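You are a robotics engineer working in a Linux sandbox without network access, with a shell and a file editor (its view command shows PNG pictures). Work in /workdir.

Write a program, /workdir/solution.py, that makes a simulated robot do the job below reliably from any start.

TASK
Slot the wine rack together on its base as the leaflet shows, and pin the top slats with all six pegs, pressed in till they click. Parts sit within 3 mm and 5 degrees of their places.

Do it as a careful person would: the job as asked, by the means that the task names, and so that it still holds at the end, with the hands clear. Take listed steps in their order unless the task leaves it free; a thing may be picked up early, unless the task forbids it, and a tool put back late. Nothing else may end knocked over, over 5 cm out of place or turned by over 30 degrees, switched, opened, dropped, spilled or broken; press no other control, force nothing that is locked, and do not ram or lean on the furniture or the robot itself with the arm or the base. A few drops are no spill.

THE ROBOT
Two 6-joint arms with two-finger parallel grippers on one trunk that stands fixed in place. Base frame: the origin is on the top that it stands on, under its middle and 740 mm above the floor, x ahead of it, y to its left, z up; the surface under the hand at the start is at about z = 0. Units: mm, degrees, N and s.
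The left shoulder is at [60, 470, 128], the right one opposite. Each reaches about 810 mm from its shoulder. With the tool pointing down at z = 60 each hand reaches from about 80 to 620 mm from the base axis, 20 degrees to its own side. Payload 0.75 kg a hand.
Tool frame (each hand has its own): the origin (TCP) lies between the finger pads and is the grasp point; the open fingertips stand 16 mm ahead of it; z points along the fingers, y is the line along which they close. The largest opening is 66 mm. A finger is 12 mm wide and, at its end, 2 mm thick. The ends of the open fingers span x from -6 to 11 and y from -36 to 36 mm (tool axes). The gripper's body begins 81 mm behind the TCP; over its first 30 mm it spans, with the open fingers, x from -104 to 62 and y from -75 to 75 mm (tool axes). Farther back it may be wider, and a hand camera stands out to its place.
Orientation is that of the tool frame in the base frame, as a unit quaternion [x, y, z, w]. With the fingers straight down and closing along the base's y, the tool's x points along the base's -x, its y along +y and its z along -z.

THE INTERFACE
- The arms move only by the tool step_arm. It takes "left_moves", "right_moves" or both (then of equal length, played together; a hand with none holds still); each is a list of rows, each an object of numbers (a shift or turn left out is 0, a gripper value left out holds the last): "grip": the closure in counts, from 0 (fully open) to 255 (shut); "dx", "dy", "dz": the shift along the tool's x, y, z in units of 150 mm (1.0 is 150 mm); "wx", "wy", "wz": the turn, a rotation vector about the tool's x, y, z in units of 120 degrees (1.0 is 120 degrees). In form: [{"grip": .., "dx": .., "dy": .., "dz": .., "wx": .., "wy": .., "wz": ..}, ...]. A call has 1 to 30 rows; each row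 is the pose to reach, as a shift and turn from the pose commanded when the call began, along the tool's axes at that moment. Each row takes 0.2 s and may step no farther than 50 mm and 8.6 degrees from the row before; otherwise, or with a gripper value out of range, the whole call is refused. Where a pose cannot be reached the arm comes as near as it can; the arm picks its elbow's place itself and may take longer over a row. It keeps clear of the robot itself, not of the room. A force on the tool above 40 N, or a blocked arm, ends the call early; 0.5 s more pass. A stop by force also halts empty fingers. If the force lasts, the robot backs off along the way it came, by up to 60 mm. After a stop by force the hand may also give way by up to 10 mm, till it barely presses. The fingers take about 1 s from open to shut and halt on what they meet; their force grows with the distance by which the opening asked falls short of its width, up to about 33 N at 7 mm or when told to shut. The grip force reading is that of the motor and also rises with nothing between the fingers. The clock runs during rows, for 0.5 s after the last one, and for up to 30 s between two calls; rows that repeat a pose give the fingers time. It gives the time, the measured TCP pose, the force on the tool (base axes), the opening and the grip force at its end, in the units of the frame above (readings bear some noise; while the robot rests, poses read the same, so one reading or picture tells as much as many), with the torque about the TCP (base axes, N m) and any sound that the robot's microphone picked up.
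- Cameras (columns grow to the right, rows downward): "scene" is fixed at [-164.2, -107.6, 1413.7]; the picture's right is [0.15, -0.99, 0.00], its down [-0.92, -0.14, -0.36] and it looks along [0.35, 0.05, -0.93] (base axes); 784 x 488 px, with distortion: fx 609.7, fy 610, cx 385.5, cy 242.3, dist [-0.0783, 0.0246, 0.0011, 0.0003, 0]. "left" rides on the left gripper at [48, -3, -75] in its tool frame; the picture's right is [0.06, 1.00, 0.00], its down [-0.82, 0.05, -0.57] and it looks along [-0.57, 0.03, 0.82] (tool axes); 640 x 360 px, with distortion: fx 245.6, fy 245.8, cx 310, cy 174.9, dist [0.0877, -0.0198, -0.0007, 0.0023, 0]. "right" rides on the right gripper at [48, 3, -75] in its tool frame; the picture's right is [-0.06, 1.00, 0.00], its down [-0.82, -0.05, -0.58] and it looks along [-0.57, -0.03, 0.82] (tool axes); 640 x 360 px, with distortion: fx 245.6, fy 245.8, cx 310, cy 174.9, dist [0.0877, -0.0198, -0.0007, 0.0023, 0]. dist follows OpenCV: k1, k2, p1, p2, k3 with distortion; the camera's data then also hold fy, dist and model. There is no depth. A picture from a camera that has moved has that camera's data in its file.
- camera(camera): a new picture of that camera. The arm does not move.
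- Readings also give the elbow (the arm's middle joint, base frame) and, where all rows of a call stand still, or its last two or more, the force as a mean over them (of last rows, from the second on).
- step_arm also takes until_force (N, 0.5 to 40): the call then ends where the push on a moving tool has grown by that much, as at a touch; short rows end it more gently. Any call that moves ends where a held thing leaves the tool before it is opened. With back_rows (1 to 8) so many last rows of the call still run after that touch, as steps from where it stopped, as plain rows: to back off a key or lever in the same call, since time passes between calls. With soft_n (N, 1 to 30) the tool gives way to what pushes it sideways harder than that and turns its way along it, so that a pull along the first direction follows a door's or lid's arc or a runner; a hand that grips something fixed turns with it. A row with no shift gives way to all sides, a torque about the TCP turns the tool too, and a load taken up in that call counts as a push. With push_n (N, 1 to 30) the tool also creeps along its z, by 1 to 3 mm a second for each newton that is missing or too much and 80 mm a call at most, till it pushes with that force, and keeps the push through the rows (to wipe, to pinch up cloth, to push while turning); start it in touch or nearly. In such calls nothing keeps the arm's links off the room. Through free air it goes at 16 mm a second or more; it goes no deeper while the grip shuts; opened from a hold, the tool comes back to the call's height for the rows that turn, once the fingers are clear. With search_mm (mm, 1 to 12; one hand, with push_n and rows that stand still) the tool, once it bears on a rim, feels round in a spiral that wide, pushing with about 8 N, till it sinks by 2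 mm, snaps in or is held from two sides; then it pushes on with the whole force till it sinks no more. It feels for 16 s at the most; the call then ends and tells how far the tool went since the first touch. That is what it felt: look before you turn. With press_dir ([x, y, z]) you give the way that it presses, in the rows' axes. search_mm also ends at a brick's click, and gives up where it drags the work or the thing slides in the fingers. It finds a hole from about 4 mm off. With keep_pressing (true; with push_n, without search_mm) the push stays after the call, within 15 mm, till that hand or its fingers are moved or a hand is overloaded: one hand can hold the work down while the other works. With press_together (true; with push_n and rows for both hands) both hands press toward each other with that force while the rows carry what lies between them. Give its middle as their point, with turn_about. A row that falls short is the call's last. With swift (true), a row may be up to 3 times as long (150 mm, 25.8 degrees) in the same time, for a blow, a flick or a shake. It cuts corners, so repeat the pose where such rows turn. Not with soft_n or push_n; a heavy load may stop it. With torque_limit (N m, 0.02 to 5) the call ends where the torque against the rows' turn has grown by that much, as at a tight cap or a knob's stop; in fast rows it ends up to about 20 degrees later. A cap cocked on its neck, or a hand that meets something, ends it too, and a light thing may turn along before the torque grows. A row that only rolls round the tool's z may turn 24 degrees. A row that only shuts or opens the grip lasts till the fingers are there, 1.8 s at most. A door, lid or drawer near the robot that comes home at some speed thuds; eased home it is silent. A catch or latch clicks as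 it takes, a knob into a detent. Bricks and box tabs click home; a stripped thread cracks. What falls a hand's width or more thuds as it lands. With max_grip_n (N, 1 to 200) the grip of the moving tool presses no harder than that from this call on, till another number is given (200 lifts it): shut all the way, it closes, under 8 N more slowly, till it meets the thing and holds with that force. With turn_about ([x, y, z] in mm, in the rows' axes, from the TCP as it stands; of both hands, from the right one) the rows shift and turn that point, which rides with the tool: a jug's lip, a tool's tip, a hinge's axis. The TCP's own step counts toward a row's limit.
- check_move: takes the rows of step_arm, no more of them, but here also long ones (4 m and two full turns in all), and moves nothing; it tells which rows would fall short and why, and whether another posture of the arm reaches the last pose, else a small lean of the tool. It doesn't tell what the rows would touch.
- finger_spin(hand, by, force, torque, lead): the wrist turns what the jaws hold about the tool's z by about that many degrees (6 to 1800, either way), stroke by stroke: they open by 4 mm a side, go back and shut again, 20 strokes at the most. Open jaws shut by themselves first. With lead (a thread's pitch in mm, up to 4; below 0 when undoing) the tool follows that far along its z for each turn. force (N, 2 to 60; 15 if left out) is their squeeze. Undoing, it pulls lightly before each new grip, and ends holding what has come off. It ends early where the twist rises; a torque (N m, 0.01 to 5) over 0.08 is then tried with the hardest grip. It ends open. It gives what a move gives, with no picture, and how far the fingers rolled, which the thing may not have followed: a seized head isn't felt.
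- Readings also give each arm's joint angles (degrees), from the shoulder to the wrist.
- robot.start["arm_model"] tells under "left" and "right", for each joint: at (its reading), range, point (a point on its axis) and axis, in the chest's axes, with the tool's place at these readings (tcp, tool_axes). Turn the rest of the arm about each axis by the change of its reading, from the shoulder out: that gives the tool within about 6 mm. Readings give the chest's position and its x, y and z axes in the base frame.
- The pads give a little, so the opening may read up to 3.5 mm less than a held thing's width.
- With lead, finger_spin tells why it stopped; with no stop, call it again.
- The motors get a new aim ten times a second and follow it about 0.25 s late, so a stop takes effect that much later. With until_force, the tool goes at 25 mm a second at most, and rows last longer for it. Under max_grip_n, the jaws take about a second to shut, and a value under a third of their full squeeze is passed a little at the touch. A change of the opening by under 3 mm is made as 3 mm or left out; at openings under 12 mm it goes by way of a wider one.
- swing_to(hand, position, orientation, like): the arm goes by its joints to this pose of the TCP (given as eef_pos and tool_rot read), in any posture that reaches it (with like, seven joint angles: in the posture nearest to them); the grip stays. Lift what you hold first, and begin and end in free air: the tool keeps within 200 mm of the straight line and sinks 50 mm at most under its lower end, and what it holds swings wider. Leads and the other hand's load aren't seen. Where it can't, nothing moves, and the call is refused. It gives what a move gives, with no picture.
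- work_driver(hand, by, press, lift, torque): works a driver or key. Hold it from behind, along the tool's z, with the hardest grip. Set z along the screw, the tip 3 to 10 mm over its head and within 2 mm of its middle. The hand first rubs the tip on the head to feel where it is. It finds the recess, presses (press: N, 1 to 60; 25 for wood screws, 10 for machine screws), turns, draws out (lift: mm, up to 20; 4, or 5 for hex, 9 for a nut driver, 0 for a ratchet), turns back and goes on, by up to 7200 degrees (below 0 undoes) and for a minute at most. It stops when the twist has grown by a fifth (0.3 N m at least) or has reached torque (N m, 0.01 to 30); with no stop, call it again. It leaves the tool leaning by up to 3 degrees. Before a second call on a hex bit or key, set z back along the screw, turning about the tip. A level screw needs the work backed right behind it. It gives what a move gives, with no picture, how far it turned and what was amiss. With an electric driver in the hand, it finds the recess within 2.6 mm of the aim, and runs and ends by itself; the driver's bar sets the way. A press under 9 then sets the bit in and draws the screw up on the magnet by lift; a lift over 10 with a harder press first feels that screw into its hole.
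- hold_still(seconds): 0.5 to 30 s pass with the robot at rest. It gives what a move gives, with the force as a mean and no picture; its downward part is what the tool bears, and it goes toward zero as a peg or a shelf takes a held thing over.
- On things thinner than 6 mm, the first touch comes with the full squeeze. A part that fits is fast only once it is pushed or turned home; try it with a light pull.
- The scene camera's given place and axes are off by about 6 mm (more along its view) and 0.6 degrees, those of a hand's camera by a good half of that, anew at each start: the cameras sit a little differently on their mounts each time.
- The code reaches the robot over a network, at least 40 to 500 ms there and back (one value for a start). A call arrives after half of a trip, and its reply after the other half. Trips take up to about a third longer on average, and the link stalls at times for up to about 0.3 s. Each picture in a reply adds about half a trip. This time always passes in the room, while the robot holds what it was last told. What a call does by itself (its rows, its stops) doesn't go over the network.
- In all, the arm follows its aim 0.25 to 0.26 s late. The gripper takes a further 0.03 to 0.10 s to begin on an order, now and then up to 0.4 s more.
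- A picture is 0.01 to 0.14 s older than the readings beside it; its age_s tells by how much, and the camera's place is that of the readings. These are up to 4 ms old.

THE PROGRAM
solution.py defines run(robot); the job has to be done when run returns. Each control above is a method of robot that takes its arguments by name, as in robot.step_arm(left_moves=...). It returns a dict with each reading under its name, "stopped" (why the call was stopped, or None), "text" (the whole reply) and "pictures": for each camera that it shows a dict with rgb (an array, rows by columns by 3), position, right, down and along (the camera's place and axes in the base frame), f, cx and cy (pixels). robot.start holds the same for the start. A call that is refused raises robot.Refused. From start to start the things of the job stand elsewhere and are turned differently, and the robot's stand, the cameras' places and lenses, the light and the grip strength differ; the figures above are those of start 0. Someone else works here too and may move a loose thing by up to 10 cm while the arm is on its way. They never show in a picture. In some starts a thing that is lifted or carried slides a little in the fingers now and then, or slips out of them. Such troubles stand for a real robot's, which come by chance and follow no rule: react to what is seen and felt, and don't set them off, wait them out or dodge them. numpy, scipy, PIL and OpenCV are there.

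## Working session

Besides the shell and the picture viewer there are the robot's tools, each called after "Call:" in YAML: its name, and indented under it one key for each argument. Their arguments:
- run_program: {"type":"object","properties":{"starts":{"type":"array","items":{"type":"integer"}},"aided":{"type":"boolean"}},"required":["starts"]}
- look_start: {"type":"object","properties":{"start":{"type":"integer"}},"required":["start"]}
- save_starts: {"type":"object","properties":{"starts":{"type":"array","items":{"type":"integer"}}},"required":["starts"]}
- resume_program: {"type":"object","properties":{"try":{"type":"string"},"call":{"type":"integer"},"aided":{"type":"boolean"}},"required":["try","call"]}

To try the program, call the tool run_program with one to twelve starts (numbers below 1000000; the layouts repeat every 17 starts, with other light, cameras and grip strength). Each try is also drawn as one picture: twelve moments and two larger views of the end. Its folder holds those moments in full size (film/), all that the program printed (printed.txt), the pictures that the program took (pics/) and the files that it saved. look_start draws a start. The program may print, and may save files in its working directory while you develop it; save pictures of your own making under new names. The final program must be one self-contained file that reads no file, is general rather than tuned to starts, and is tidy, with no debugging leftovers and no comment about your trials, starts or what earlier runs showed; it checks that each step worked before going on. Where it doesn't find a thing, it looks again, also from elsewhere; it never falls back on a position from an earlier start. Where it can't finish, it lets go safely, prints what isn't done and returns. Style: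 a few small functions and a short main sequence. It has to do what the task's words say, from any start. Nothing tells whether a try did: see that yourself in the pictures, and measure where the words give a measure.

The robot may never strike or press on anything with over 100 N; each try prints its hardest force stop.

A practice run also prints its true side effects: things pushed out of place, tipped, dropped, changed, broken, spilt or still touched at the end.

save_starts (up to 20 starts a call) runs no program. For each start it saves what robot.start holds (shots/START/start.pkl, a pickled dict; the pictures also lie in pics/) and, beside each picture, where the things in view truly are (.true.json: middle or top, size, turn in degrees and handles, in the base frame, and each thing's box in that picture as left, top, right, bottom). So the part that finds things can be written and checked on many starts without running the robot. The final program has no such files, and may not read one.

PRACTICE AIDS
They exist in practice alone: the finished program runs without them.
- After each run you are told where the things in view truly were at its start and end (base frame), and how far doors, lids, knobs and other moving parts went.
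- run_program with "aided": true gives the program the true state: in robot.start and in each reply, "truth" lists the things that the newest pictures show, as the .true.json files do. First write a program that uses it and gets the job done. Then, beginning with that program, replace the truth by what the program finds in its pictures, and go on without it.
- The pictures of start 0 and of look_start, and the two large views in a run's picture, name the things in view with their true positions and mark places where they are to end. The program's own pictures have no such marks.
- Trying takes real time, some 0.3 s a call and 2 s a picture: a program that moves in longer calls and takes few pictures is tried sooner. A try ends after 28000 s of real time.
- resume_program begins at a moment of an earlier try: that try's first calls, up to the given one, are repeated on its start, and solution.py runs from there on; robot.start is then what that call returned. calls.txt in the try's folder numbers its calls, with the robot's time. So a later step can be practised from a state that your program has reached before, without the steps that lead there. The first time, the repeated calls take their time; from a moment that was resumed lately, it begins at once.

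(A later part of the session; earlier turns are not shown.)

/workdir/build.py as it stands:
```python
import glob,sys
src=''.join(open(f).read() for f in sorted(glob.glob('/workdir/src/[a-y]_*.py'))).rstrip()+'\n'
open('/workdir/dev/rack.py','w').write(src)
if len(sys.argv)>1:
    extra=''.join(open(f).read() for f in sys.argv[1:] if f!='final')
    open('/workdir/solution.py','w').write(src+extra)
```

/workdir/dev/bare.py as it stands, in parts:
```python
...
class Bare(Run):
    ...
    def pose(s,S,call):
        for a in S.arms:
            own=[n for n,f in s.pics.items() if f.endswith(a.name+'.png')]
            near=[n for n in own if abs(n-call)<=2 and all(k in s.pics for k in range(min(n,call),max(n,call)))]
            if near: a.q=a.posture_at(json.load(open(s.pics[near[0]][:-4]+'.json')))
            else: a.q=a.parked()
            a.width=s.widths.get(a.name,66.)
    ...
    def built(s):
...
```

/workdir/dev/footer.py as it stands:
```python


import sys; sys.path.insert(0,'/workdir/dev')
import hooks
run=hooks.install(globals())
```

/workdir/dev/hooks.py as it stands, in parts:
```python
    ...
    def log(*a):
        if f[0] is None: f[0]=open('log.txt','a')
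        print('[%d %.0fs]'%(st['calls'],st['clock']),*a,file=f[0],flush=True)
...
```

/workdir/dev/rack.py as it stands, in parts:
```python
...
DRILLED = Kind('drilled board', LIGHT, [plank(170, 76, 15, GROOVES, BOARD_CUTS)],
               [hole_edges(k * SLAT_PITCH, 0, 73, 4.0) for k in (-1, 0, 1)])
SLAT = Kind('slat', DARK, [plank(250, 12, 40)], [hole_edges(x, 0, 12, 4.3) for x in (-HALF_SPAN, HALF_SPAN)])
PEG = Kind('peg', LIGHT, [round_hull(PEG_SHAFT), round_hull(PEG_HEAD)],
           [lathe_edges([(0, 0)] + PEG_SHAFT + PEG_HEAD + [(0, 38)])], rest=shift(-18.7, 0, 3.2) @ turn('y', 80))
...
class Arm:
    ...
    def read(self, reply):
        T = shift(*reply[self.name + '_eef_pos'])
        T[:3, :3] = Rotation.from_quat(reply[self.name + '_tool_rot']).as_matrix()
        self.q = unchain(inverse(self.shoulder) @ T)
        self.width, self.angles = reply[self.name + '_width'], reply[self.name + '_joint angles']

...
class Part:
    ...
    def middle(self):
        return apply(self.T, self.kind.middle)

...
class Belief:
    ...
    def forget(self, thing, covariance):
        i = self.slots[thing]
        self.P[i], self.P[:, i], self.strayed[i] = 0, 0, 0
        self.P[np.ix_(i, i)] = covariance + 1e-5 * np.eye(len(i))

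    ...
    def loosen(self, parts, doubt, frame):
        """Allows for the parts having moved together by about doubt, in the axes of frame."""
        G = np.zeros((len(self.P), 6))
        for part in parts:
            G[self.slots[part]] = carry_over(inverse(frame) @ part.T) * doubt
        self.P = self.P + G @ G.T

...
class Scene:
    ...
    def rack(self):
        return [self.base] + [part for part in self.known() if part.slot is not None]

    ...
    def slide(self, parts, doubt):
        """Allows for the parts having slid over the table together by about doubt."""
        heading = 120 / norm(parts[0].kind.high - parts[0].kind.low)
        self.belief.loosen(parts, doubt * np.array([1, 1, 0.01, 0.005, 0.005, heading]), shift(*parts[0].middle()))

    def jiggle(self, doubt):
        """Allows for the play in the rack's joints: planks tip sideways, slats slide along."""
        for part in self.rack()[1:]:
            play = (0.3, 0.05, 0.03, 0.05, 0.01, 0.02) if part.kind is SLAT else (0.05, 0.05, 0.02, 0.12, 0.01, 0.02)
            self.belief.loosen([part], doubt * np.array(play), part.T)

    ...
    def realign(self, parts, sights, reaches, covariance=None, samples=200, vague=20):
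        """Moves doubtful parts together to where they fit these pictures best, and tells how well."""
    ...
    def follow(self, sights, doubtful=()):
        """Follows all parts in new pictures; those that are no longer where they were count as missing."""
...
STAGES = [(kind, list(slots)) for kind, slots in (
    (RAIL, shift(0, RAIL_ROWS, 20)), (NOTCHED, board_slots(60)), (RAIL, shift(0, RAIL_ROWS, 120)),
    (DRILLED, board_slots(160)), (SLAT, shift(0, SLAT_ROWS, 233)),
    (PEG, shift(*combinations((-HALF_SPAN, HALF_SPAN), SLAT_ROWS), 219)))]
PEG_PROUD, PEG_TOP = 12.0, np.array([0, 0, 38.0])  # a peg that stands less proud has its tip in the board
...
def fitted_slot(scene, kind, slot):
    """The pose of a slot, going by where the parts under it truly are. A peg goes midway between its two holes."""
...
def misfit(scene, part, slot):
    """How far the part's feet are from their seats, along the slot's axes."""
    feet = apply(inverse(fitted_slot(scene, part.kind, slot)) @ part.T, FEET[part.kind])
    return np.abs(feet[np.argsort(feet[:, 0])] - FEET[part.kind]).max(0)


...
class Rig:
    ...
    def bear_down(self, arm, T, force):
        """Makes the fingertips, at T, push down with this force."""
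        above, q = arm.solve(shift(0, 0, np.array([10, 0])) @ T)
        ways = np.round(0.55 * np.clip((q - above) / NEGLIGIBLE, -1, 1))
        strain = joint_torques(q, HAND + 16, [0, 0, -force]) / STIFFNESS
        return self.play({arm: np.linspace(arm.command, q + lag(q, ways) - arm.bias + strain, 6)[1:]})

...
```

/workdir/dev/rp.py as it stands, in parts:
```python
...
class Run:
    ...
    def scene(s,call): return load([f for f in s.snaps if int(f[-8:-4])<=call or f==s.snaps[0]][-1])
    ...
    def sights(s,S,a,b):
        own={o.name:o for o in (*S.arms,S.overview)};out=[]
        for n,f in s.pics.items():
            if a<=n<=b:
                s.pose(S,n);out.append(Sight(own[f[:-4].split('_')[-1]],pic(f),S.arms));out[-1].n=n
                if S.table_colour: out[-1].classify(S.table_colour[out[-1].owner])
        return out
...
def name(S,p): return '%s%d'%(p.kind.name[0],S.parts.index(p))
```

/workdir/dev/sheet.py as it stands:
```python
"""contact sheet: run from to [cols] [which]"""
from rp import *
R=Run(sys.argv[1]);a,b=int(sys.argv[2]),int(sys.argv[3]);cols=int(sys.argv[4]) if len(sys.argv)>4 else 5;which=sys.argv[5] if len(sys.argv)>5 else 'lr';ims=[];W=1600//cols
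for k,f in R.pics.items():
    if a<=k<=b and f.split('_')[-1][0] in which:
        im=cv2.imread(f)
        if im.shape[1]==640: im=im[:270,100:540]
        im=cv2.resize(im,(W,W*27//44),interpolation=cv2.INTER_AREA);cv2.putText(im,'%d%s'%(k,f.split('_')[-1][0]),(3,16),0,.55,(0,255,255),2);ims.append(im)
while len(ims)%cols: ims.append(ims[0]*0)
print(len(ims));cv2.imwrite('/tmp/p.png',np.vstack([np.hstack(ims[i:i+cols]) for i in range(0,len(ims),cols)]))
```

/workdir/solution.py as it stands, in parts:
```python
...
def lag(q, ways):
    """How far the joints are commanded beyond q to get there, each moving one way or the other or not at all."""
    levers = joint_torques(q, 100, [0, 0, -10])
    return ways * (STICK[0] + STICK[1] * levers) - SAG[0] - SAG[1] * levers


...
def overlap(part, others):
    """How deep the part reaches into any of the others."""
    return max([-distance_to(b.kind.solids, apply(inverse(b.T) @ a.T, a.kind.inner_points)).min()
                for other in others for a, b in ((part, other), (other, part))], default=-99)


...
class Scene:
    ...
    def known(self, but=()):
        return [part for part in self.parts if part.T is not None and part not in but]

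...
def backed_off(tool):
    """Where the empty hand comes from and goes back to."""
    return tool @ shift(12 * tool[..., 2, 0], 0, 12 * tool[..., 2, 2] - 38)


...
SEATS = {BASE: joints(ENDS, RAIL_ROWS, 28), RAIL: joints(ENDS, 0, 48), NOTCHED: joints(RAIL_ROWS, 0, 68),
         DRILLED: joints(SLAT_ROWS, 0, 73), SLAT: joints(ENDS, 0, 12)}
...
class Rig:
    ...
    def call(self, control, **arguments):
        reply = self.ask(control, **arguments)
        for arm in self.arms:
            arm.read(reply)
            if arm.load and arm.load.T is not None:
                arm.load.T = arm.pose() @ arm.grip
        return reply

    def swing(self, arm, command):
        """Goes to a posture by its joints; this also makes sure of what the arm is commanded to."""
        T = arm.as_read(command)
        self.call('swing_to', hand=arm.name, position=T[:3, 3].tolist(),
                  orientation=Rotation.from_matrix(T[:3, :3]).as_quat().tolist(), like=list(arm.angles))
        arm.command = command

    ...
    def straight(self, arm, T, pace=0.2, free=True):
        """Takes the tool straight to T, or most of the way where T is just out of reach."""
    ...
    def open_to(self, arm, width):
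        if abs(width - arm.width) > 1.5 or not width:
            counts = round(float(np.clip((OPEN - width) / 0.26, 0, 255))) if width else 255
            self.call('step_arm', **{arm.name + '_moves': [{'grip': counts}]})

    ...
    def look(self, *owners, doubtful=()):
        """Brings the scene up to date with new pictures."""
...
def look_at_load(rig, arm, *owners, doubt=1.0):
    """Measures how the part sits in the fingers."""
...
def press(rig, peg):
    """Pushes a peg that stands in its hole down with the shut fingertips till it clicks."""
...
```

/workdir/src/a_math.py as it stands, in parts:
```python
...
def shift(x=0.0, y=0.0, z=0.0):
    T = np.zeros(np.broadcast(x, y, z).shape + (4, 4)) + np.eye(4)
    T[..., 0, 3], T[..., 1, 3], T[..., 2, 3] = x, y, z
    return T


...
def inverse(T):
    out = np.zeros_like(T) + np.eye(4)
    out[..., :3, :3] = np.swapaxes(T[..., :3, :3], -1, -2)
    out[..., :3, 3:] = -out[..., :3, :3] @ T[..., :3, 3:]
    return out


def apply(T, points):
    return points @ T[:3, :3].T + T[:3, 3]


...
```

View /tmp/p.png

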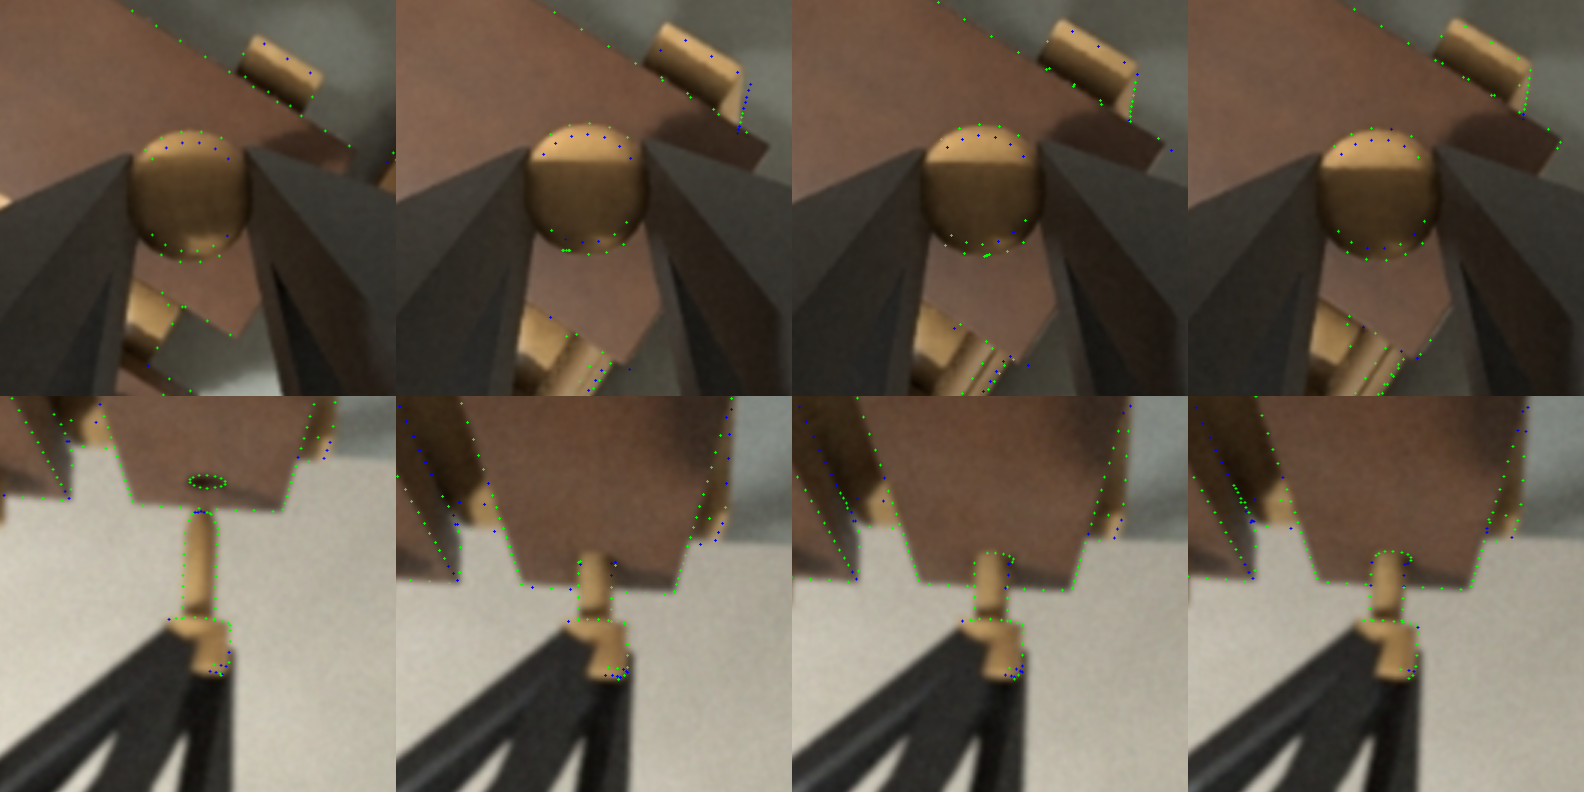

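```bash
cd /workdir/dev; cat rp.py; python3 sheet.py 040_start160 600 700 5; cat ../src/c_arm.py | sed -n 60,161p; grep -n "PEG" ../src/b_shapes.py
```

```text
import os;os.environ['OMP_NUM_THREADS']=os.environ['OPENBLAS_NUM_THREADS']='1'
from snap import *
import time
np.set_printoptions(precision=1,suppress=True,linewidth=200)
class Run:
    def __init__(s,name):
        s.dir='/workdir/runs/'+name
        cams=[int(l.split()[0]) for l in open(s.dir+'/calls.txt') if l.split()[-1]=='camera']
        files=sorted((f for f in glob.glob(s.dir+'/pics/*.png') if '/000_' not in f),key=lambda f:int(f.split('/')[-1].split('_')[0]))
        s.pics=dict(zip(cams[-len(files):],files));s.data=pickle.load(open(s.dir+'/data.pkl','rb')) if os.path.exists(s.dir+'/data.pkl') else [];s.snaps=sorted(glob.glob(s.dir+'/snap/*.pkl'))
    def scene(s,call): return load([f for f in s.snaps if int(f[-8:-4])<=call or f==s.snaps[0]][-1])
    def pose(s,S,call):
        r=[r for r in s.data if r['n']<=call]
        if r:
            for a,v in zip(S.arms,r[-1]['arms']): a.q,a.width=v['q'],v['w']
    def sights(s,S,a,b):
        own={o.name:o for o in (*S.arms,S.overview)};out=[]
        for n,f in s.pics.items():
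            if a<=n<=b:
                s.pose(S,n);out.append(Sight(own[f[:-4].split('_')[-1]],pic(f),S.arms));out[-1].n=n
                if S.table_colour: out[-1].classify(S.table_colour[out[-1].owner])
        return out
    def survey(s):
        S=Scene(pickle.load(open(s.snaps[0],'rb'))['start']);sights=s.sights(S,1,39);S.learn_colours(sights);return S,sights
def draw(s,traces,k=2):
    im=np.clip(s.image,0,255).astype(np.uint8)[...,::-1];im=cv2.resize(im,None,fx=k,fy=k,interpolation=cv2.INTER_CUBIC)
    for t in traces:
        if t.sight is s and t.part.T is not None:
            t.place();e,c=t.match(1)
            for u,a,b in zip(t.at,e,c): cv2.circle(im,tuple(np.round(u*k+(k-1)/2).astype(int)),1,(0,255,0) if abs(a)<1 and b>.15 else (255,0,0),-1)
    return im
def crops(sights,point,traces=(),r=30,k=4,cols=6,classes=True):
    ims=[]
    for s in sights:
        u=s.project(np.array(point,float))
        if s.shows(u) and apply(inverse(s.T),np.array(point,float))[2]>20:
            def cut(im,k): return cv2.getRectSubPix(im,(2*r*k,2*r*k),tuple(u*k))
            a=cut(draw(s,traces,k),k);cv2.putText(a,'%s %s'%(s.owner.name,getattr(s,'n','')),(3,12),0,.45,(0,255,255))
            if classes: a=np.vstack([a,cut(cv2.resize(np.uint8(s.classes[...,::-1]*255),None,fx=k,fy=k),k)[r*k//2:-r*k//2]])
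            ims.append(a)
    while len(ims)%cols: ims.append(ims[0]*0)
    cv2.imwrite('/tmp/p.png',np.vstack([np.hstack(ims[i:i+cols]) for i in range(0,len(ims),cols)]))
def name(S,p): return '%s%d'%(p.kind.name[0],S.parts.index(p))
30
def joint_torques(q, along, force):
    """What a force on the hand, this far from the wrist, does to each joint (N m)."""
    F = chain(q)
    point = (F[5] @ shift(0, 0, along - HAND))[..., :3, 3]
    return np.stack([np.cross(f[..., :3, axis], point - f[..., :3, 3]) @ force / 1000
                     for f, axis in zip(F, JOINT_AXES)], -1)


def lag(q, ways):
    """How far the joints are commanded beyond q to get there, each moving one way or the other or not at all."""
    levers = joint_torques(q, 100, [0, 0, -10])
    return ways * (STICK[0] + STICK[1] * levers) - SAG[0] - SAG[1] * levers


def picture_pose(picture):
    T = shift(*picture['position'])
    T[:3, :3] = Rotation.from_matrix(np.array([picture[k] for k in ('right', 'down', 'along')]).T).as_matrix()
    return T


class Arm:
    """One arm with its camera, and what has been learnt about its true geometry."""
    DOUBT = np.r_[[3.0] * 6, 5, 5, 5, 0.4, 0.4, 0.01, 3, 3, 5, 0.5, 0.5, 0.5]

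    def __init__(self, name, side, start):
        self.name, self.side = name, side
        self.shoulder = self.root = shift(60, 470 * side, 128)
        self.offset = np.zeros(6)
        self.read(start)
        self.given_mount = self.mount = inverse(self.as_read(self.q)) @ picture_pose(start['pictures'][name])
        self.command, self.bias, self.ways = self.q, np.zeros(6), np.zeros(6)
        self.load = self.grip = self.thickness = None

    def read(self, reply):
        T = shift(*reply[self.name + '_eef_pos'])
        T[:3, :3] = Rotation.from_quat(reply[self.name + '_tool_rot']).as_matrix()
        self.q = unchain(inverse(self.shoulder) @ T)
        self.width, self.angles = reply[self.name + '_width'], reply[self.name + '_joint angles']

    def as_read(self, q):
        return self.shoulder @ chain(q)[5]

    def frames(self, q):
        return [self.root @ F for F in chain(q + self.offset)]

    def pose(self):
        return self.frames(self.q)[5]

    def solve(self, T):
        """The joint readings that truly put the tool at T; NaN where it cannot get."""
        q = unchain(inverse(self.root) @ T, np.nan) - self.offset
        return np.where(np.all((q > LOWEST) & (q < HIGHEST), -1)[..., None], q, np.nan)

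    def commands_for(self, postures):
        """The joint commands that make the arm pass through these postures in spite of sag and friction."""
        drift, ways = 0, []
        for step in np.diff(np.vstack([self.q, postures]), axis=0):
            drift = np.clip(drift + step / NEGLIGIBLE, -1, 1)
            ways.append(np.round(0.55 * drift))
        self.ways = ways[-1]
        return postures + lag(postures, np.array(ways)) - self.bias

    def parked(self):
        return unchain(inverse(self.shoulder) @ pointing(270, 440 * self.side, 310, -60 * self.side, 5))

    def solids(self, q, opening=None):
        F, half = self.frames(q), (self.width if opening is None else opening) / 2
        fingers = [(hull, F[5] @ shift(0, side * half)) for hull, side in zip(FINGERS, (1, -1))]
        return fingers + [(hull, F[k]) for k, hull in LINKS]

    def posture_at(self, picture):
        return unchain(inverse(self.shoulder) @ picture_pose(picture) @ inverse(self.given_mount))

    def camera(self, q):
        """The camera's pose, and how it changes with the unknowns."""
        F = self.frames(q)
        T = F[5] @ self.mount
        joints = [carry_over(inverse(f) @ T)[:, 3 + axis] for f, axis in zip(F, JOINT_AXES)]
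        return T, np.c_[np.array(joints).T, carry_over(inverse(self.root) @ T), np.eye(6)]

    def nudge(self, step):
        self.offset = self.offset + step[:6]
        self.root, self.mount = self.root @ twist(step[6:12]), self.mount @ twist(step[12:])


class SceneCamera:
    DOUBT = np.array([6, 6, 12, 0.6, 0.6, 0.6])
    name = 'scene'

    def __init__(self, start):
        self.T = picture_pose(start['pictures']['scene'])

    def posture_at(self, picture):
        return None

    def camera(self, q):
        return self.T, np.eye(6)

    def nudge(self, step):
        self.T = self.T @ twist(step)


121:        angles = {PEG: [180], RAIL: [90], SLAT: [90], NOTCHED: [90], DRILLED: [90, -90]}.get(self, [])
140:PEG_SHAFT, PEG_HEAD = [(2.5, 0), (4, 3), (4, 26)], [(8, 26), (8, 36.5), (6.5, 38)]
149:PEG = Kind('peg', LIGHT, [round_hull(PEG_SHAFT), round_hull(PEG_HEAD)],
150:           [lathe_edges([(0, 0)] + PEG_SHAFT + PEG_HEAD + [(0, 38)])], rest=shift(-18.7, 0, 3.2) @ turn('y', 80))
```

View /tmp/p.png

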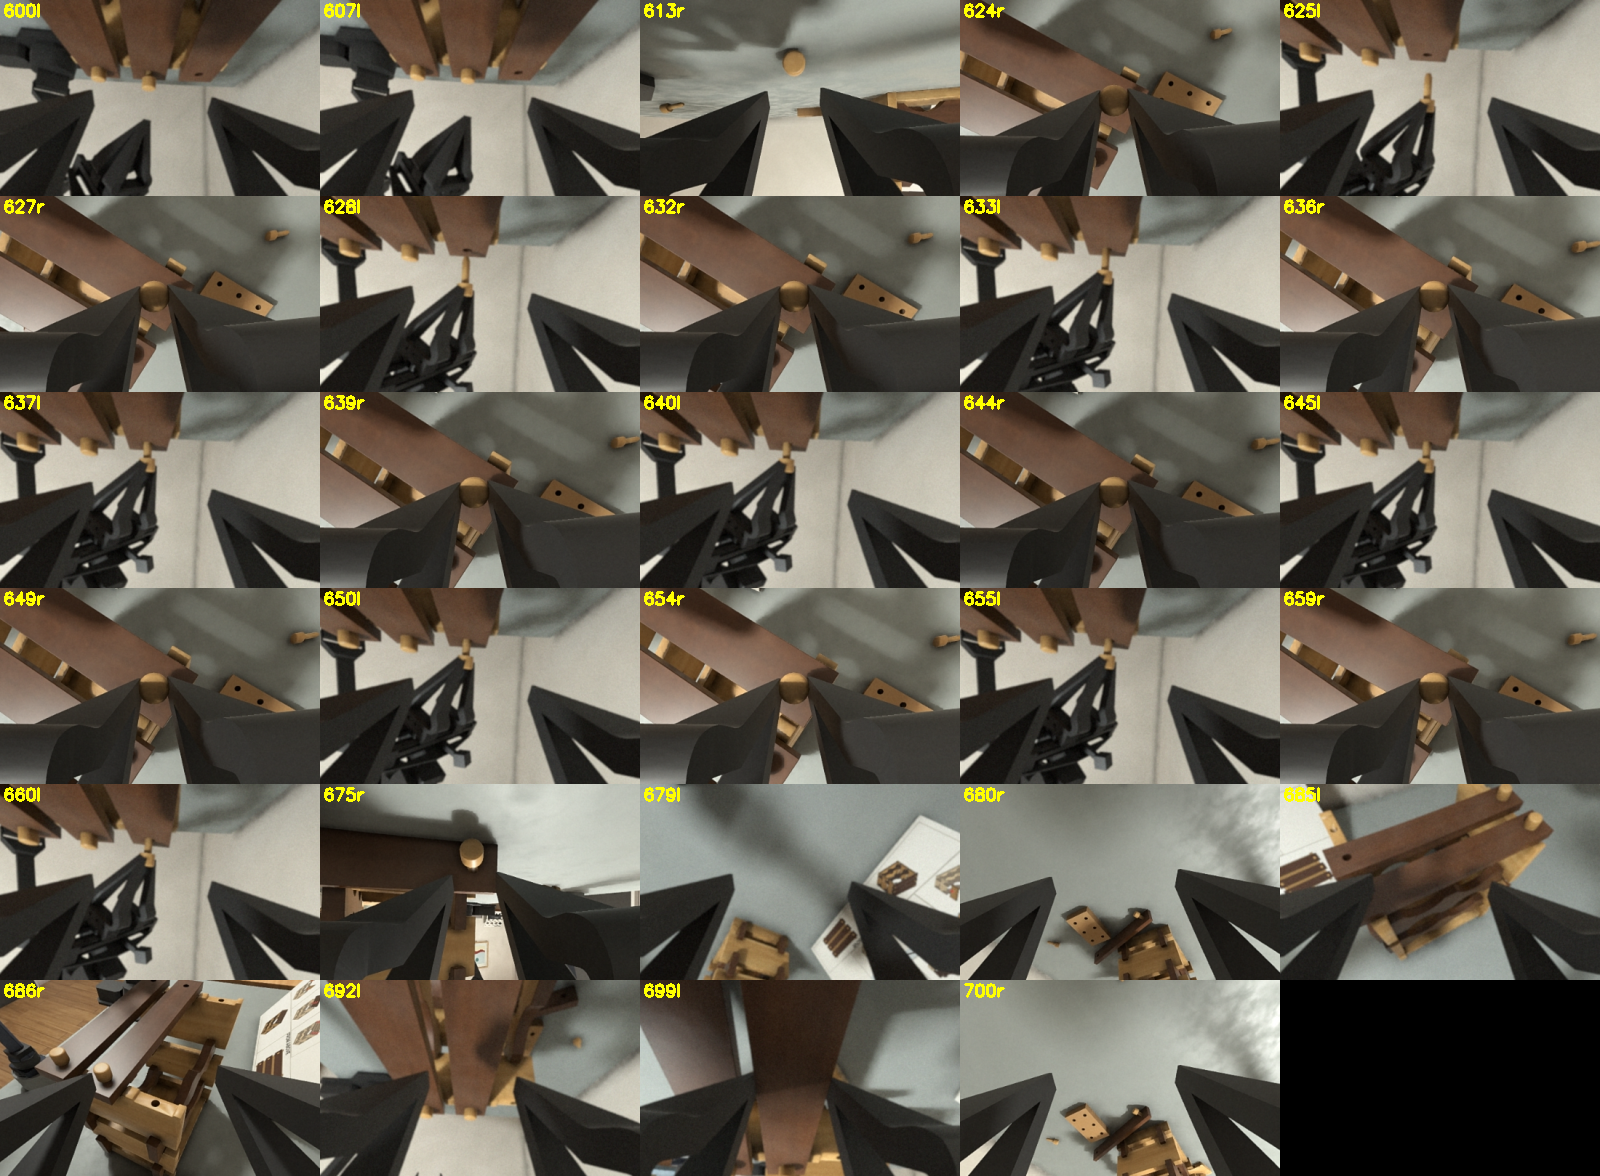

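```bash
cd /workdir/dev; cat snap.py; cat > t83.py <<'E'
from bare import *
import sys
def state():
    r=Bare('040_start160');S=r.built();R=S.arms[1]
    pegs=[p for p in S.parts if p.kind is PEG];p=pegs[0]
    table=[q.T for q in pegs]
    for q in pegs: q.T=None
    S.slide(S.rack(),3);S.jiggle(4)
    for g in ((600,600),(607,607)): S.follow(r.sights(S,*g))
    for q,k in zip(pegs[1:],(1,2,5)):
        q.slot,q.home=STAGES[5][1][k],True;q.T=fitted_slot(S,PEG,q.slot);S.belief.forget(q,np.diag([.1,.1,1,.1,.1,0]))
    r.widths={'right':14.};ss=r.sights(S,624,625);S.follow(ss);tip=(R.pose()@shift(3,0,10))[:3,3]
    p.T=shift(*tip)@shift(0,0,-32);S.belief.forget(p,np.diag([4,4,4,8,8,0.])**2);R.load=p;R.thickness=16.
    S.realign([p],ss,(8,6,4,2.5,1.5),samples=600);R.grip=inverse(R.pose())@p.T
    return r,S,R,p
def go(r,S,R,p,ns):
  for n in ns:
    ss=r.sights(S,n,n+1)
    p.T=R.pose()@R.grip;S.belief.loosen([p],np.r_[1.5,.6,1.5,2,6,2],R.pose());S.jiggle(3)
    tr=S.follow(ss,[p]);R.grip=inverse(R.pose())@p.T
def show(S,n):
    B=inverse(S.base.T);print(n)
    for q in S.parts:
        if q.kind in (SLAT,DRILLED,PEG): print('  ',name(S,q),None if q.T is None else (apply(B,q.middle()),np.degrees((B@q.T)[:3,2])),q.slot is not None and q.slot[:3,3],q.home)
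if __name__=='__main__':
    print([T[:3,3] for T in STAGES[5][1]])
    r,S,R,p=state();go(r,S,R,p,(624,627,632,636,639,644,649,654,659));show(S,660)
    R.load=None;p.T=None;r.widths={}
    for g in ((675,675),(678,680),(685,686),(692,693)):
        ss=r.sights(S,*g)
        if g[0]==685:
            for part in S.rack()[1:]: S.belief.loosen([part], np.array([1, 1, 1.5, 0.3, 0.3, 0.3]), part.T)
        try: tr=S.follow(ss)
        except Trouble as e: print('TROUBLE',e)
        show(S,g)
E
python3 t83.py
```

```text
import pickle,sys,numpy as np
import rack
from rack import *
np.set_printoptions(precision=2,suppress=True,linewidth=200)
KINDS={k.name:k for k in vars(rack).values() if isinstance(k,Kind)};SLOTS=[T for _,s in STAGES for T in s]
def load(path):
    d=pickle.load(open(path,'rb'));S=Scene(d['start'])
    for p,v in zip(S.parts,d['parts']): vars(p).update(v,kind=KINDS[v['kind']],slot=None if v['slot'] is None else SLOTS[v['slot']])
    for a,v in zip(S.arms,d['arms']): vars(a).update(v)
    S.overview.T,S.belief.P=d['overview'],d['P'];S.table_colour=dict(zip((*S.arms,S.overview),d['colours']))
    return S
import json,glob,os
from PIL import Image
def pic(path):
    d=json.load(open(path[:-4]+'.json'));d['rgb']=np.array(Image.open(path).convert('RGB'));return d
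def hull_lines(h):
    H=ConvexHull(h.corners);out=set()
    for i,(s,nb) in enumerate(zip(H.simplices,H.neighbors)):
        for k in range(3):
            if H.equations[i,:3]@H.equations[nb[k],:3]<.999: out.add(tuple(sorted(np.delete(s,k))))
    return [h.corners[list(e)] for e in out]
[array([-105.,  -56.,  219.]), array([-105.,    0.,  219.]), array([-105.,   56.,  219.]), array([105., -56., 219.]), array([105.,   0., 219.]), array([105.,  56., 219.])]
660
   d4 (array([-106.2,    0.1,  197.8]), array([-0.4,  0.1, 57.3])) [-105.    0.  160.] True
   d5 (array([104.9,  -0.3, 198.2]), array([ 0.2, -0. , 57.3])) [105.   0. 160.] True
   s10 (array([  2.5, -52.2, 242.1]), array([-1. ,  5.3, 57. ])) [  0. -56. 233.] False
   s11 (array([ -2.9,   0.3, 238.9]), array([-0.2,  0.5, 57.3])) [  0.   0. 233.] True
   s12 (array([ -2.4,  57.2, 238.6]), array([ 0. , -0. , 57.3])) [  0.  56. 233.] True
   p14 (array([-110.5,  -57.2,  252. ]), array([-4.8,  1.6, 57.1])) False False
   p15 (array([-107.1,    0.3,  238.4]), array([-0.2,  0.1, 57.3])) [-105.    0.  219.] True
   p16 (array([-107. ,   56.3,  238.6]), array([ 0.1,  0. , 57.3])) [-105.   56.  219.] True
   p17 (array([102.9,  56.3, 237.9]), array([ 0. ,  0. , 57.3])) [105.  56. 219.] True
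   p18 None False False
   p19 None False False
(675, 675)
   d4 (array([-106.3,    0.5,  197.9]), array([-0.3,  0. , 57.3])) [-105.    0.  160.] True
   d5 (array([105. ,  -0.1, 198.2]), array([ 0.3, -0.1, 57.3])) [105.   0. 160.] True
   s10 (array([  2.4, -51.9, 242.1]), array([-1. ,  5.3, 57. ])) [  0. -56. 233.] False
   s11 (array([ -2.9,   0.5, 239. ]), array([-0.2,  0.5, 57.3])) [  0.   0. 233.] True
   s12 (array([ -2.4,  57.4, 238.6]), array([ 0. , -0.1, 57.3])) [  0.  56. 233.] True
   p14 None False False
   p15 (array([-107.2,    0.6,  238.4]), array([-0.2,  0.1, 57.3])) [-105.    0.  219.] True
   p16 (array([-107.1,   56.6,  238.6]), array([ 0.1,  0. , 57.3])) [-105.   56.  219.] True
   p17 (array([102.8,  56.5, 237.9]), array([ 0. ,  0. , 57.3])) [105.  56. 219.] True
   p18 None False False
   p19 None False False
(678, 680)
   d4 (array([-106. ,    0.7,  198.1]), array([-0.2,  0. , 57.3])) [-105.    0.  160.] True
   d5 (array([104.4,   0.1, 198.4]), array([-0.3, -0.1, 57.3])) [105.   0. 160.] True
   s10 (array([ -1. ,   1.6, 240.2]), array([-0.4, -0.4, 57.3])) [  0. -56. 233.] False
   s11 (array([ -2.3,   0.6, 239.1]), array([-0.1,  0.5, 57.3])) [  0.   0. 233.] True
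   s12 (array([ -1.8,  57. , 239.2]), array([-0.1, -0. , 57.3])) [  0.  56. 233.] True
   p14 None False False
   p15 (array([-106.9,    0.7,  238.6]), array([-0.1,  0.2, 57.3])) [-105.    0.  219.] True
   p16 (array([-107.1,   56.8,  238.8]), array([ 0.1,  0.2, 57.3])) [-105.   56.  219.] True
   p17 (array([102.9,  56.5, 238. ]), array([ 0. , -0. , 57.3])) [105.  56. 219.] True
   p18 None False False
   p19 None False False
(685, 686)
   d4 (array([-105.7,    0.8,  197.9]), array([ 0.1,  0.1, 57.3])) [-105.    0.  160.] True
   d5 (array([104.6,   0.4, 198.4]), array([-0.3, -0.1, 57.3])) [105.   0. 160.] True
   s10 (array([ -1.1,   1.2, 239.2]), array([ 0. ,  0.1, 57.3])) [  0. -56. 233.] False
   s11 (array([ -1.1,   1.2, 239.1]), array([ 0.1,  0.4, 57.3])) [  0.   0. 233.] True
   s12 (array([ -1.4,  57. , 239.4]), array([-0. ,  0.2, 57.3])) [  0.  56. 233.] True
   p14 None False False
   p15 (array([-106.4,    1. ,  238.8]), array([-0.1,  0.2, 57.3])) [-105.    0.  219.] True
   p16 (array([-106.8,   57.1,  238.6]), array([ 0.1,  0.1, 57.3])) [-105.   56.  219.] True
   p17 (array([103.1,  56.7, 238. ]), array([ 0. , -0. , 57.3])) [105.  56. 219.] True
   p18 None False False
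   p19 None False False
(692, 693)
   d4 (array([-105.9,    0.7,  198.1]), array([ 0.1,  0. , 57.3])) [-105.    0.  160.] True
   d5 (array([104.6,   0.3, 198.4]), array([-0.3, -0.2, 57.3])) [105.   0. 160.] True
   s10 (array([ -1. ,   1. , 239.2]), array([ 0.1,  0.1, 57.3])) [  0. -56. 233.] False
   s11 (array([ -1.1,   1. , 239.2]), array([ 0.1,  0.4, 57.3])) [  0.   0. 233.] True
   s12 (array([ -1.4,  57. , 239.4]), array([-0. ,  0.4, 57.3])) [  0.  56. 233.] True
   p14 None False False
   p15 (array([-106.4,    0.9,  238.9]), array([-0.1,  0.2, 57.3])) [-105.    0.  219.] True
   p16 (array([-106.8,   57. ,  238.6]), array([ 0.1,  0.1, 57.3])) [-105.   56.  219.] True
   p17 (array([103.1,  56.7, 237.9]), array([ 0. ,  0. , 57.3])) [105.  56. 219.] True
   p18 None False False
   p19 None False False
```

```bash
cd /workdir/dev; cat > t84.py <<'E'
from t83 import *
r,S,R,p=state();go(r,S,R,p,(624,627,632,636))
plain=lambda o:{k:v for k,v in vars(o).items() if isinstance(v,(np.ndarray,float,int,bool,str,type(None)))}
st={k:v for k,v in r.start.items() if k!='pictures'};st['pictures']={c:{k:v for k,v in q.items() if k!='rgb'} for c,q in r.start['pictures'].items()}
os.makedirs('/workdir/dev/s160',exist_ok=True)
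pickle.dump(dict(parts=[dict(plain(q),seen=None,kind=q.kind.name,slot=None if q.slot is None else [k for k,T in enumerate(SLOTS) if T is q.slot][0]) for q in S.parts],
  arms=[plain(a) for a in S.arms],overview=S.overview.T,P=S.belief.P,colours=[S.table_colour[o] for o in (*S.arms,S.overview)],start=st),open('/workdir/dev/s160/0637.pkl','wb'))
for q in S.known(): print(name(S,q),np.round(overlap(q,[o for o in S.known([q]) if o.kind is q.kind]),1),np.round(overlap(q,S.known([q])),1),np.round(overlap(q,[q]),1))
E
python3 t84.py
cat > x1.py <<'E'
S=rig.scene;L,R=S.arms;peg=S.parts[14];R.load=peg;slot=STAGES[5][1][0]
rig.call('hold_still',seconds=0.5)
L.command=L.q+lag(L.q,0)
rig.swing(L,L.command)
R.command=R.q+lag(R.q,0)
rig.swing(R,R.command)
def tell(what):
    S.jiggle(3)
    if R.load: look_at_load(rig,R,L)
    else: S.belief.loosen([peg],np.array([1,1,3,3,3,.5]),peg.T);rig.look(R,L,doubtful=[peg])
    B=inverse(S.base.T@slot);slat=S.parts[10];board=S.parts[4]
    bh=min(apply(B@board.T,SEATS[DRILLED]),key=norm);sh=min(apply(B@slat.T,SEATS[SLAT]),key=norm)
    print(what,'tip',(B@peg.T)[:3,3],'tilt',np.degrees((B@peg.T)[:2,2]),'b',bh[:2],'s',sh,'t',(B@R.pose())[:3,3])
    log([t for t in ST.get('truth',[]) if any(w in str(t) for w in ('slat','peg','drilled','rack base'))])
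tell('start')
w=R.width
rig.open_to(R,w+9);R.load=None
tell('open')
rig.straight(R,backed_off(R.pose()))
tell('off')
peg.slot=slot
try: press(rig,peg)
except Trouble as e: print(e)
tell('pressed')
E
cp cfg.json cfg_normal.json; echo '{"overlays":true,"misses":4,"resume":"/workdir/dev/s160/0637.pkl","script":"/workdir/dev/x1.py"}' > cfg.json; cd ..; python3 build.py dev/footer.py
```

```text
b0 -99 0.2 6.5
p1 -99 -41.0 9.5
n2 -195.0 -0.0 7.5
n3 -195.0 0.2 7.5
d4 -195.5 7.5 7.5
d5 -195.5 7.3 7.5
r6 -44.0 0.2 7.5
r7 -43.9 0.2 7.5
r8 -44.0 0.2 7.5
r9 -43.9 0.2 7.5
s10 -15.7 5.0 4.5
s11 -15.7 6.0 4.5
s12 -16.2 6.0 4.5
l13 -99 -76.6 20.2
p14 -39.4 5.0 2.7
p15 -38.8 7.2 2.7
p16 -38.8 7.5 2.7
p17 -187.3 7.3 2.7
```

Call:
resume_program:
  try: "040_start160"
  call: 637
  aided: true

```text
start 160: the program ran to its end; ended at 1037 s after 5 calls; force stops 0; side effects: rack peg5 is still touched; picture: runs/042_start160/film.png
truly, at the start (base frame, mm): wine rack base middle [371.0, 27.0, 18.0], turned -89.0 degrees; scalloped rail middle [217.0, 382.0, 28.0], turned -95.0 degrees; scalloped rail middle [290.0, 286.0, 28.0], turned -83.0 degrees; notched side board middle [226.0, -192.0, 38.0], turned -85.0 degrees; notched side board middle [294.0, -198.0, 38.0], turned -91.0 degrees; scalloped rail middle [360.0, 348.0, 28.0], turned 93.0 degrees; scalloped rail middle [166.0, 119.0, 28.0], turned 91.0 degrees; drilled side board middle [360.0, -225.0, 38.0], turned -88.0 degrees; drilled side board middle [404.0, -211.0, 38.0], turned -86.0 degrees; top slat middle [220.0, 82.0, 6.0], turned -90.0 degrees; top slat middle [442.0, 328.0, 6.0], turned -93.0 degrees; top slat middle [376.0, -365.0, 6.0], turned -1.0 degrees; oak peg middle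 [176.0, -216.0, 6.0], turned 68.0 degrees; oak peg middle [122.0, -68.0, 6.0], turned -52.0 degrees; oak peg middle [464.0, -425.0, 6.0], turned 17.0 degrees; oak peg middle [242.0, -463.0, 6.0], turned 147.0 degrees
truly, at the end (base frame, mm): wine rack base middle [371.0, 27.0, 18.0], turned -89.0 degrees; scalloped rail middle [429.0, 27.0, 148.0], turned 91.0 degrees; scalloped rail middle [313.0, 25.0, 148.0], turned -89.0 degrees; notched side board middle [371.0, 131.0, 98.0], turned 1.0 degrees; notched side board middle [373.0, -79.0, 98.0], turned -179.0 degrees; scalloped rail middle [430.0, 27.0, 48.0], turned 91.0 degrees; scalloped rail middle [313.0, 26.0, 48.0], turned 91.0 degrees; drilled side board middle [370.0, 131.0, 198.0], turned 1.0 degrees; drilled side board middle [373.0, -78.0, 198.0], turned -179.0 degrees; top slat middle [427.0, 31.0, 239.0], turned -89.0 degrees; top slat middle [315.0, 26.0, 239.0], turned -89.0 degrees; top slat middle [371.0, 27.0, 239.0], turned -89.0 degrees; oak peg middle [373.0, -78.0, 239.0], turned -75.0 degrees; oak peg middle [122.0, -68.0, 6.0], turned -52.0 degrees; oak peg middle [317.0, -79.0, 238.0], turned -102.0 degrees; oak peg middle [242.0, -463.0, 6.0], turned 147.0 degrees
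load
    rig.look(arm, *owners, doubtful=[arm.load] * (doubt > 0.5))
    ~~~~~~~~^^^^^^^^^^^^^^^^^^^^^^^^^^^^^^^^^^^^^^^^^^^^^^^^^^^
  File "/workdir/dev/hooks.py", line 20, in w
    if after: after(r,m,*a,**k)
              ~~~~~^^^^^^^^^^^^
  File "/workdir/dev/hooks.py", line 62, in after_look
    if a.load and a.load.T is not None: out.append('inhand %s'%untwist(a.grip@st['plan'].tool))
                                                                              ~~^^^^^^^^
KeyError: 'plan'

calls 642 clock 1036.3 cpu 1
home n2 n3 d4 d5 r6 r7 r8 r9 s10 s11 s12 p15 p16 p17
```

```bash
cd /workdir/dev; sed -i "s/if a.load and a.load.T is not None: out.append('inhand/if a.load and a.load.T is not None and st.get('plan'): out.append('inhand/" hooks.py
```

```text
(no output)
```

Call:
resume_program:
  try: "040_start160"
  call: 637
  aided: true

```text
start 160: the program ran to its end; ended at 1058 s after 25 calls; force stops 0; side effects: none; picture: runs/043_start160/film.png
truly, at the start (base frame, mm): wine rack base middle [371.0, 27.0, 18.0], turned -89.0 degrees; scalloped rail middle [217.0, 382.0, 28.0], turned -95.0 degrees; scalloped rail middle [290.0, 286.0, 28.0], turned -83.0 degrees; notched side board middle [226.0, -192.0, 38.0], turned -85.0 degrees; notched side board middle [294.0, -198.0, 38.0], turned -91.0 degrees; scalloped rail middle [360.0, 348.0, 28.0], turned 93.0 degrees; scalloped rail middle [166.0, 119.0, 28.0], turned 91.0 degrees; drilled side board middle [360.0, -225.0, 38.0], turned -88.0 degrees; drilled side board middle [404.0, -211.0, 38.0], turned -86.0 degrees; top slat middle [220.0, 82.0, 6.0], turned -90.0 degrees; top slat middle [442.0, 328.0, 6.0], turned -93.0 degrees; top slat middle [376.0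, -365.0, 6.0], turned -1.0 degrees; oak peg middle [176.0, -216.0, 6.0], turned 68.0 degrees; oak peg middle [122.0, -68.0, 6.0], turned -52.0 degrees; oak peg middle [464.0, -425.0, 6.0], turned 17.0 degrees; oak peg middle [242.0, -463.0, 6.0], turned 147.0 degrees
truly, at the end (base frame, mm): wine rack base middle [371.0, 27.0, 18.0], turned -89.0 degrees; scalloped rail middle [430.0, 26.0, 148.0], turned 91.0 degrees; scalloped rail middle [314.0, 25.0, 148.0], turned -89.0 degrees; notched side board middle [371.0, 131.0, 98.0], turned 1.0 degrees; notched side board middle [373.0, -79.0, 98.0], turned -179.0 degrees; scalloped rail middle [430.0, 27.0, 48.0], turned 91.0 degrees; scalloped rail middle [314.0, 25.0, 48.0], turned 91.0 degrees; drilled side board middle [370.0, 131.0, 198.0], turned 1.0 degrees; drilled side board middle [373.0, -79.0, 198.0], turned -179.0 degrees; top slat middle [427.0, 28.0, 239.0], turned -89.0 degrees; top slat middle [315.0, 24.0, 239.0], turned -89.0 degrees; top slat middle [372.0, 25.0, 239.0], turned -89.0 degrees; oak peg middle [373.0, -80.0, 239.0], turned -76.0 degrees; oak peg middle [122.0, -68.0, 6.0], turned -52.0 degrees; oak peg middle [317.0, -80.0, 238.0], turned -102.0 degrees; oak peg middle [242.0, -463.0, 6.0], turned 147.0 degrees
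[642] start tip [ 0.4  0.7 14.5] tilt [-3.9 -2.3] b [-0.8  0.2] s [ 0.2 -0.5 25.8] t [-8.2  6.7 55.6]
[645] open tip [ 0.8  0.5 14.3] tilt [-5.9 -1.6] b [-0.8  0.3] s [ 1.6 -0.4 25.8] t [-8.4  7.3 55.3]
[648] off tip [ 3.1  0.3 14.2] tilt [-9.3 -0.7] b [-0.7  0.3] s [ 1.8 -0.3 25.8] t [-25.9  19.3  98.7]
[660] the peg has not clicked
[662] pressed tip [ 0.4 -1.6 14.4] tilt [-5.8  9.8] b [-1.5  0.2] s [ 0.7 -0.2 25.9] t [-1.   6.6 93.4]
calls 662 clock 1057.7 cpu 2
home n2 n3 d4 d5 r6 r7 r8 r9 s10 s11 s12 p15 p16 p17
```

```bash
cd /workdir/dev; cat > x0.py <<'E'
S=rig.scene;L,R=S.arms;peg=S.parts[14];R.load=peg;slot=STAGES[5][1][0]
rig.call('hold_still',seconds=0.5)
L.command=L.q+lag(L.q,0)
rig.swing(L,L.command)
R.command=R.q+lag(R.q,0)
rig.swing(R,R.command)
def state(what):
    B=inverse(S.base.T@slot);slat=S.parts[10];board=S.parts[4]
    bh=min(apply(B@board.T,SEATS[DRILLED]),key=norm);sh=min(apply(B@slat.T,SEATS[SLAT]),key=norm)
    tr=[t['middle'][1] for t in ST.get('truth',[]) if 'slat' in str(t) and t['middle'][0]>400]
    print(what,'tip %s tilt %s b %.1f s %.1f t %.1f true %s'%((B@peg.T)[:3,3],np.degrees((B@peg.T)[:2,2]),bh[0],sh[0],(B@R.pose())[0,3],tr))
def tell(what):
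    S.jiggle(3)
    if R.load: look_at_load(rig,R,L)
    else: S.belief.loosen([peg],np.array([1,1,3,3,3,.5]),peg.T);rig.look(R,L,doubtful=[peg])
    state(what)
E
cat > x1.py <<'E'
exec(open('/workdir/dev/x0.py').read())
tell('start');log(ST['truth'][:2])
arm=R;scene=S
tool = shift(0, 0, 10 - misfit(scene, peg, slot)[2]) @ arm.pose()
for along in (0,-2,-4,-6):
    there = shift(*along * scene.base.T[:3, 0]) @ tool
    if along:
        rig.straight(arm, shift(0, 0, 2) @ arm.pose(), free=False);tell('up')
        rig.straight(arm, shift(0, 0, 6) @ there, free=False);tell('drawn %g'%along)
    rig.bear_down(arm, there, 12);tell('pushed')
    if misfit(scene, peg, slot)[2] < PEG_PROUD: break
E
```

```text
(no output)
```

Call:
resume_program:
  try: "040_start160"
  call: 637
  aided: true

```text
start 160: the program ran to its end; ended at 1037 s after 5 calls; force stops 0; side effects: rack peg5 is still touched; picture: runs/044_start160/film.png
truly, at the start (base frame, mm): wine rack base middle [371.0, 27.0, 18.0], turned -89.0 degrees; scalloped rail middle [217.0, 382.0, 28.0], turned -95.0 degrees; scalloped rail middle [290.0, 286.0, 28.0], turned -83.0 degrees; notched side board middle [226.0, -192.0, 38.0], turned -85.0 degrees; notched side board middle [294.0, -198.0, 38.0], turned -91.0 degrees; scalloped rail middle [360.0, 348.0, 28.0], turned 93.0 degrees; scalloped rail middle [166.0, 119.0, 28.0], turned 91.0 degrees; drilled side board middle [360.0, -225.0, 38.0], turned -88.0 degrees; drilled side board middle [404.0, -211.0, 38.0], turned -86.0 degrees; top slat middle [220.0, 82.0, 6.0], turned -90.0 degrees; top slat middle [442.0, 328.0, 6.0], turned -93.0 degrees; top slat middle [376.0, -365.0, 6.0], turned -1.0 degrees; oak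 peg middle [176.0, -216.0, 6.0], turned 68.0 degrees; oak peg middle [122.0, -68.0, 6.0], turned -52.0 degrees; oak peg middle [464.0, -425.0, 6.0], turned 17.0 degrees; oak peg middle [242.0, -463.0, 6.0], turned 147.0 degrees
truly, at the end (base frame, mm): wine rack base middle [371.0, 27.0, 18.0], turned -89.0 degrees; scalloped rail middle [429.0, 27.0, 148.0], turned 91.0 degrees; scalloped rail middle [313.0, 25.0, 148.0], turned -89.0 degrees; notched side board middle [371.0, 131.0, 98.0], turned 1.0 degrees; notched side board middle [373.0, -79.0, 98.0], turned -179.0 degrees; scalloped rail middle [430.0, 27.0, 48.0], turned 91.0 degrees; scalloped rail middle [313.0, 26.0, 48.0], turned 91.0 degrees; drilled side board middle [370.0, 131.0, 198.0], turned 1.0 degrees; drilled side board middle [373.0, -78.0, 198.0], turned -179.0 degrees; top slat middle [427.0, 31.0, 239.0], turned -89.0 degrees; top slat middle [315.0, 26.0, 239.0], turned -89.0 degrees; top slat middle [371.0, 27.0, 239.0], turned -89.0 degrees; oak peg middle [373.0, -78.0, 239.0], turned -75.0 degrees; oak peg middle [122.0, -68.0, 6.0], turned -52.0 degrees; oak peg middle [317.0, -79.0, 238.0], turned -102.0 degrees; oak peg middle [242.0, -463.0, 6.0], turned 147.0 degrees
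Traceback (most recent call last):
  File "/workdir/dev/hooks.py", line 134, in run
    if cfg.get('script'): exec(open(cfg['script']).read(),dict(G,rig=st['rig'],robot=robot,snapshot=snapshot))
                          ~~~~^^^^^^^^^^^^^^^^^^^^^^^^^^^^^^^^^^^^^^^^^^^^^^^^^^^^^^^^^^^^^^^^^^^^^^^^^^^^^^^^
  File "<string>", line 2, in <module>
  File "<string>", line 16, in tell
  File "<string>", line 10, in state
KeyError: 'middle'

calls 642 clock 1036.3 cpu 1
home n2 n3 d4 d5 r6 r7 r8 r9 s10 s11 s12 p15 p16 p17
```

```bash
cd /workdir; grep -m1 -o "{[^}]*slat[^}]*}" runs/043_start160/log.txt | head -2
```

```text
{'name': 'top slat', 'centre': [427.0, 31.0, 239.0], 'size': [250.0, 40.0, 12.0], 'yaw': -89.0, 'tilt': 0, 'foot_top_z': [233.0, 245.0]}
{'name': 'top slat', 'centre': [315.0, 26.0, 239.0], 'size': [250.0, 40.0, 12.0], 'yaw': -89.0, 'tilt': 0, 'foot_top_z': [233.0, 245.0]}
```

```bash
cd /workdir; sed -i "s/t\['middle'\]/t['centre']/g" dev/x0.py
```

```text
(no output)
```

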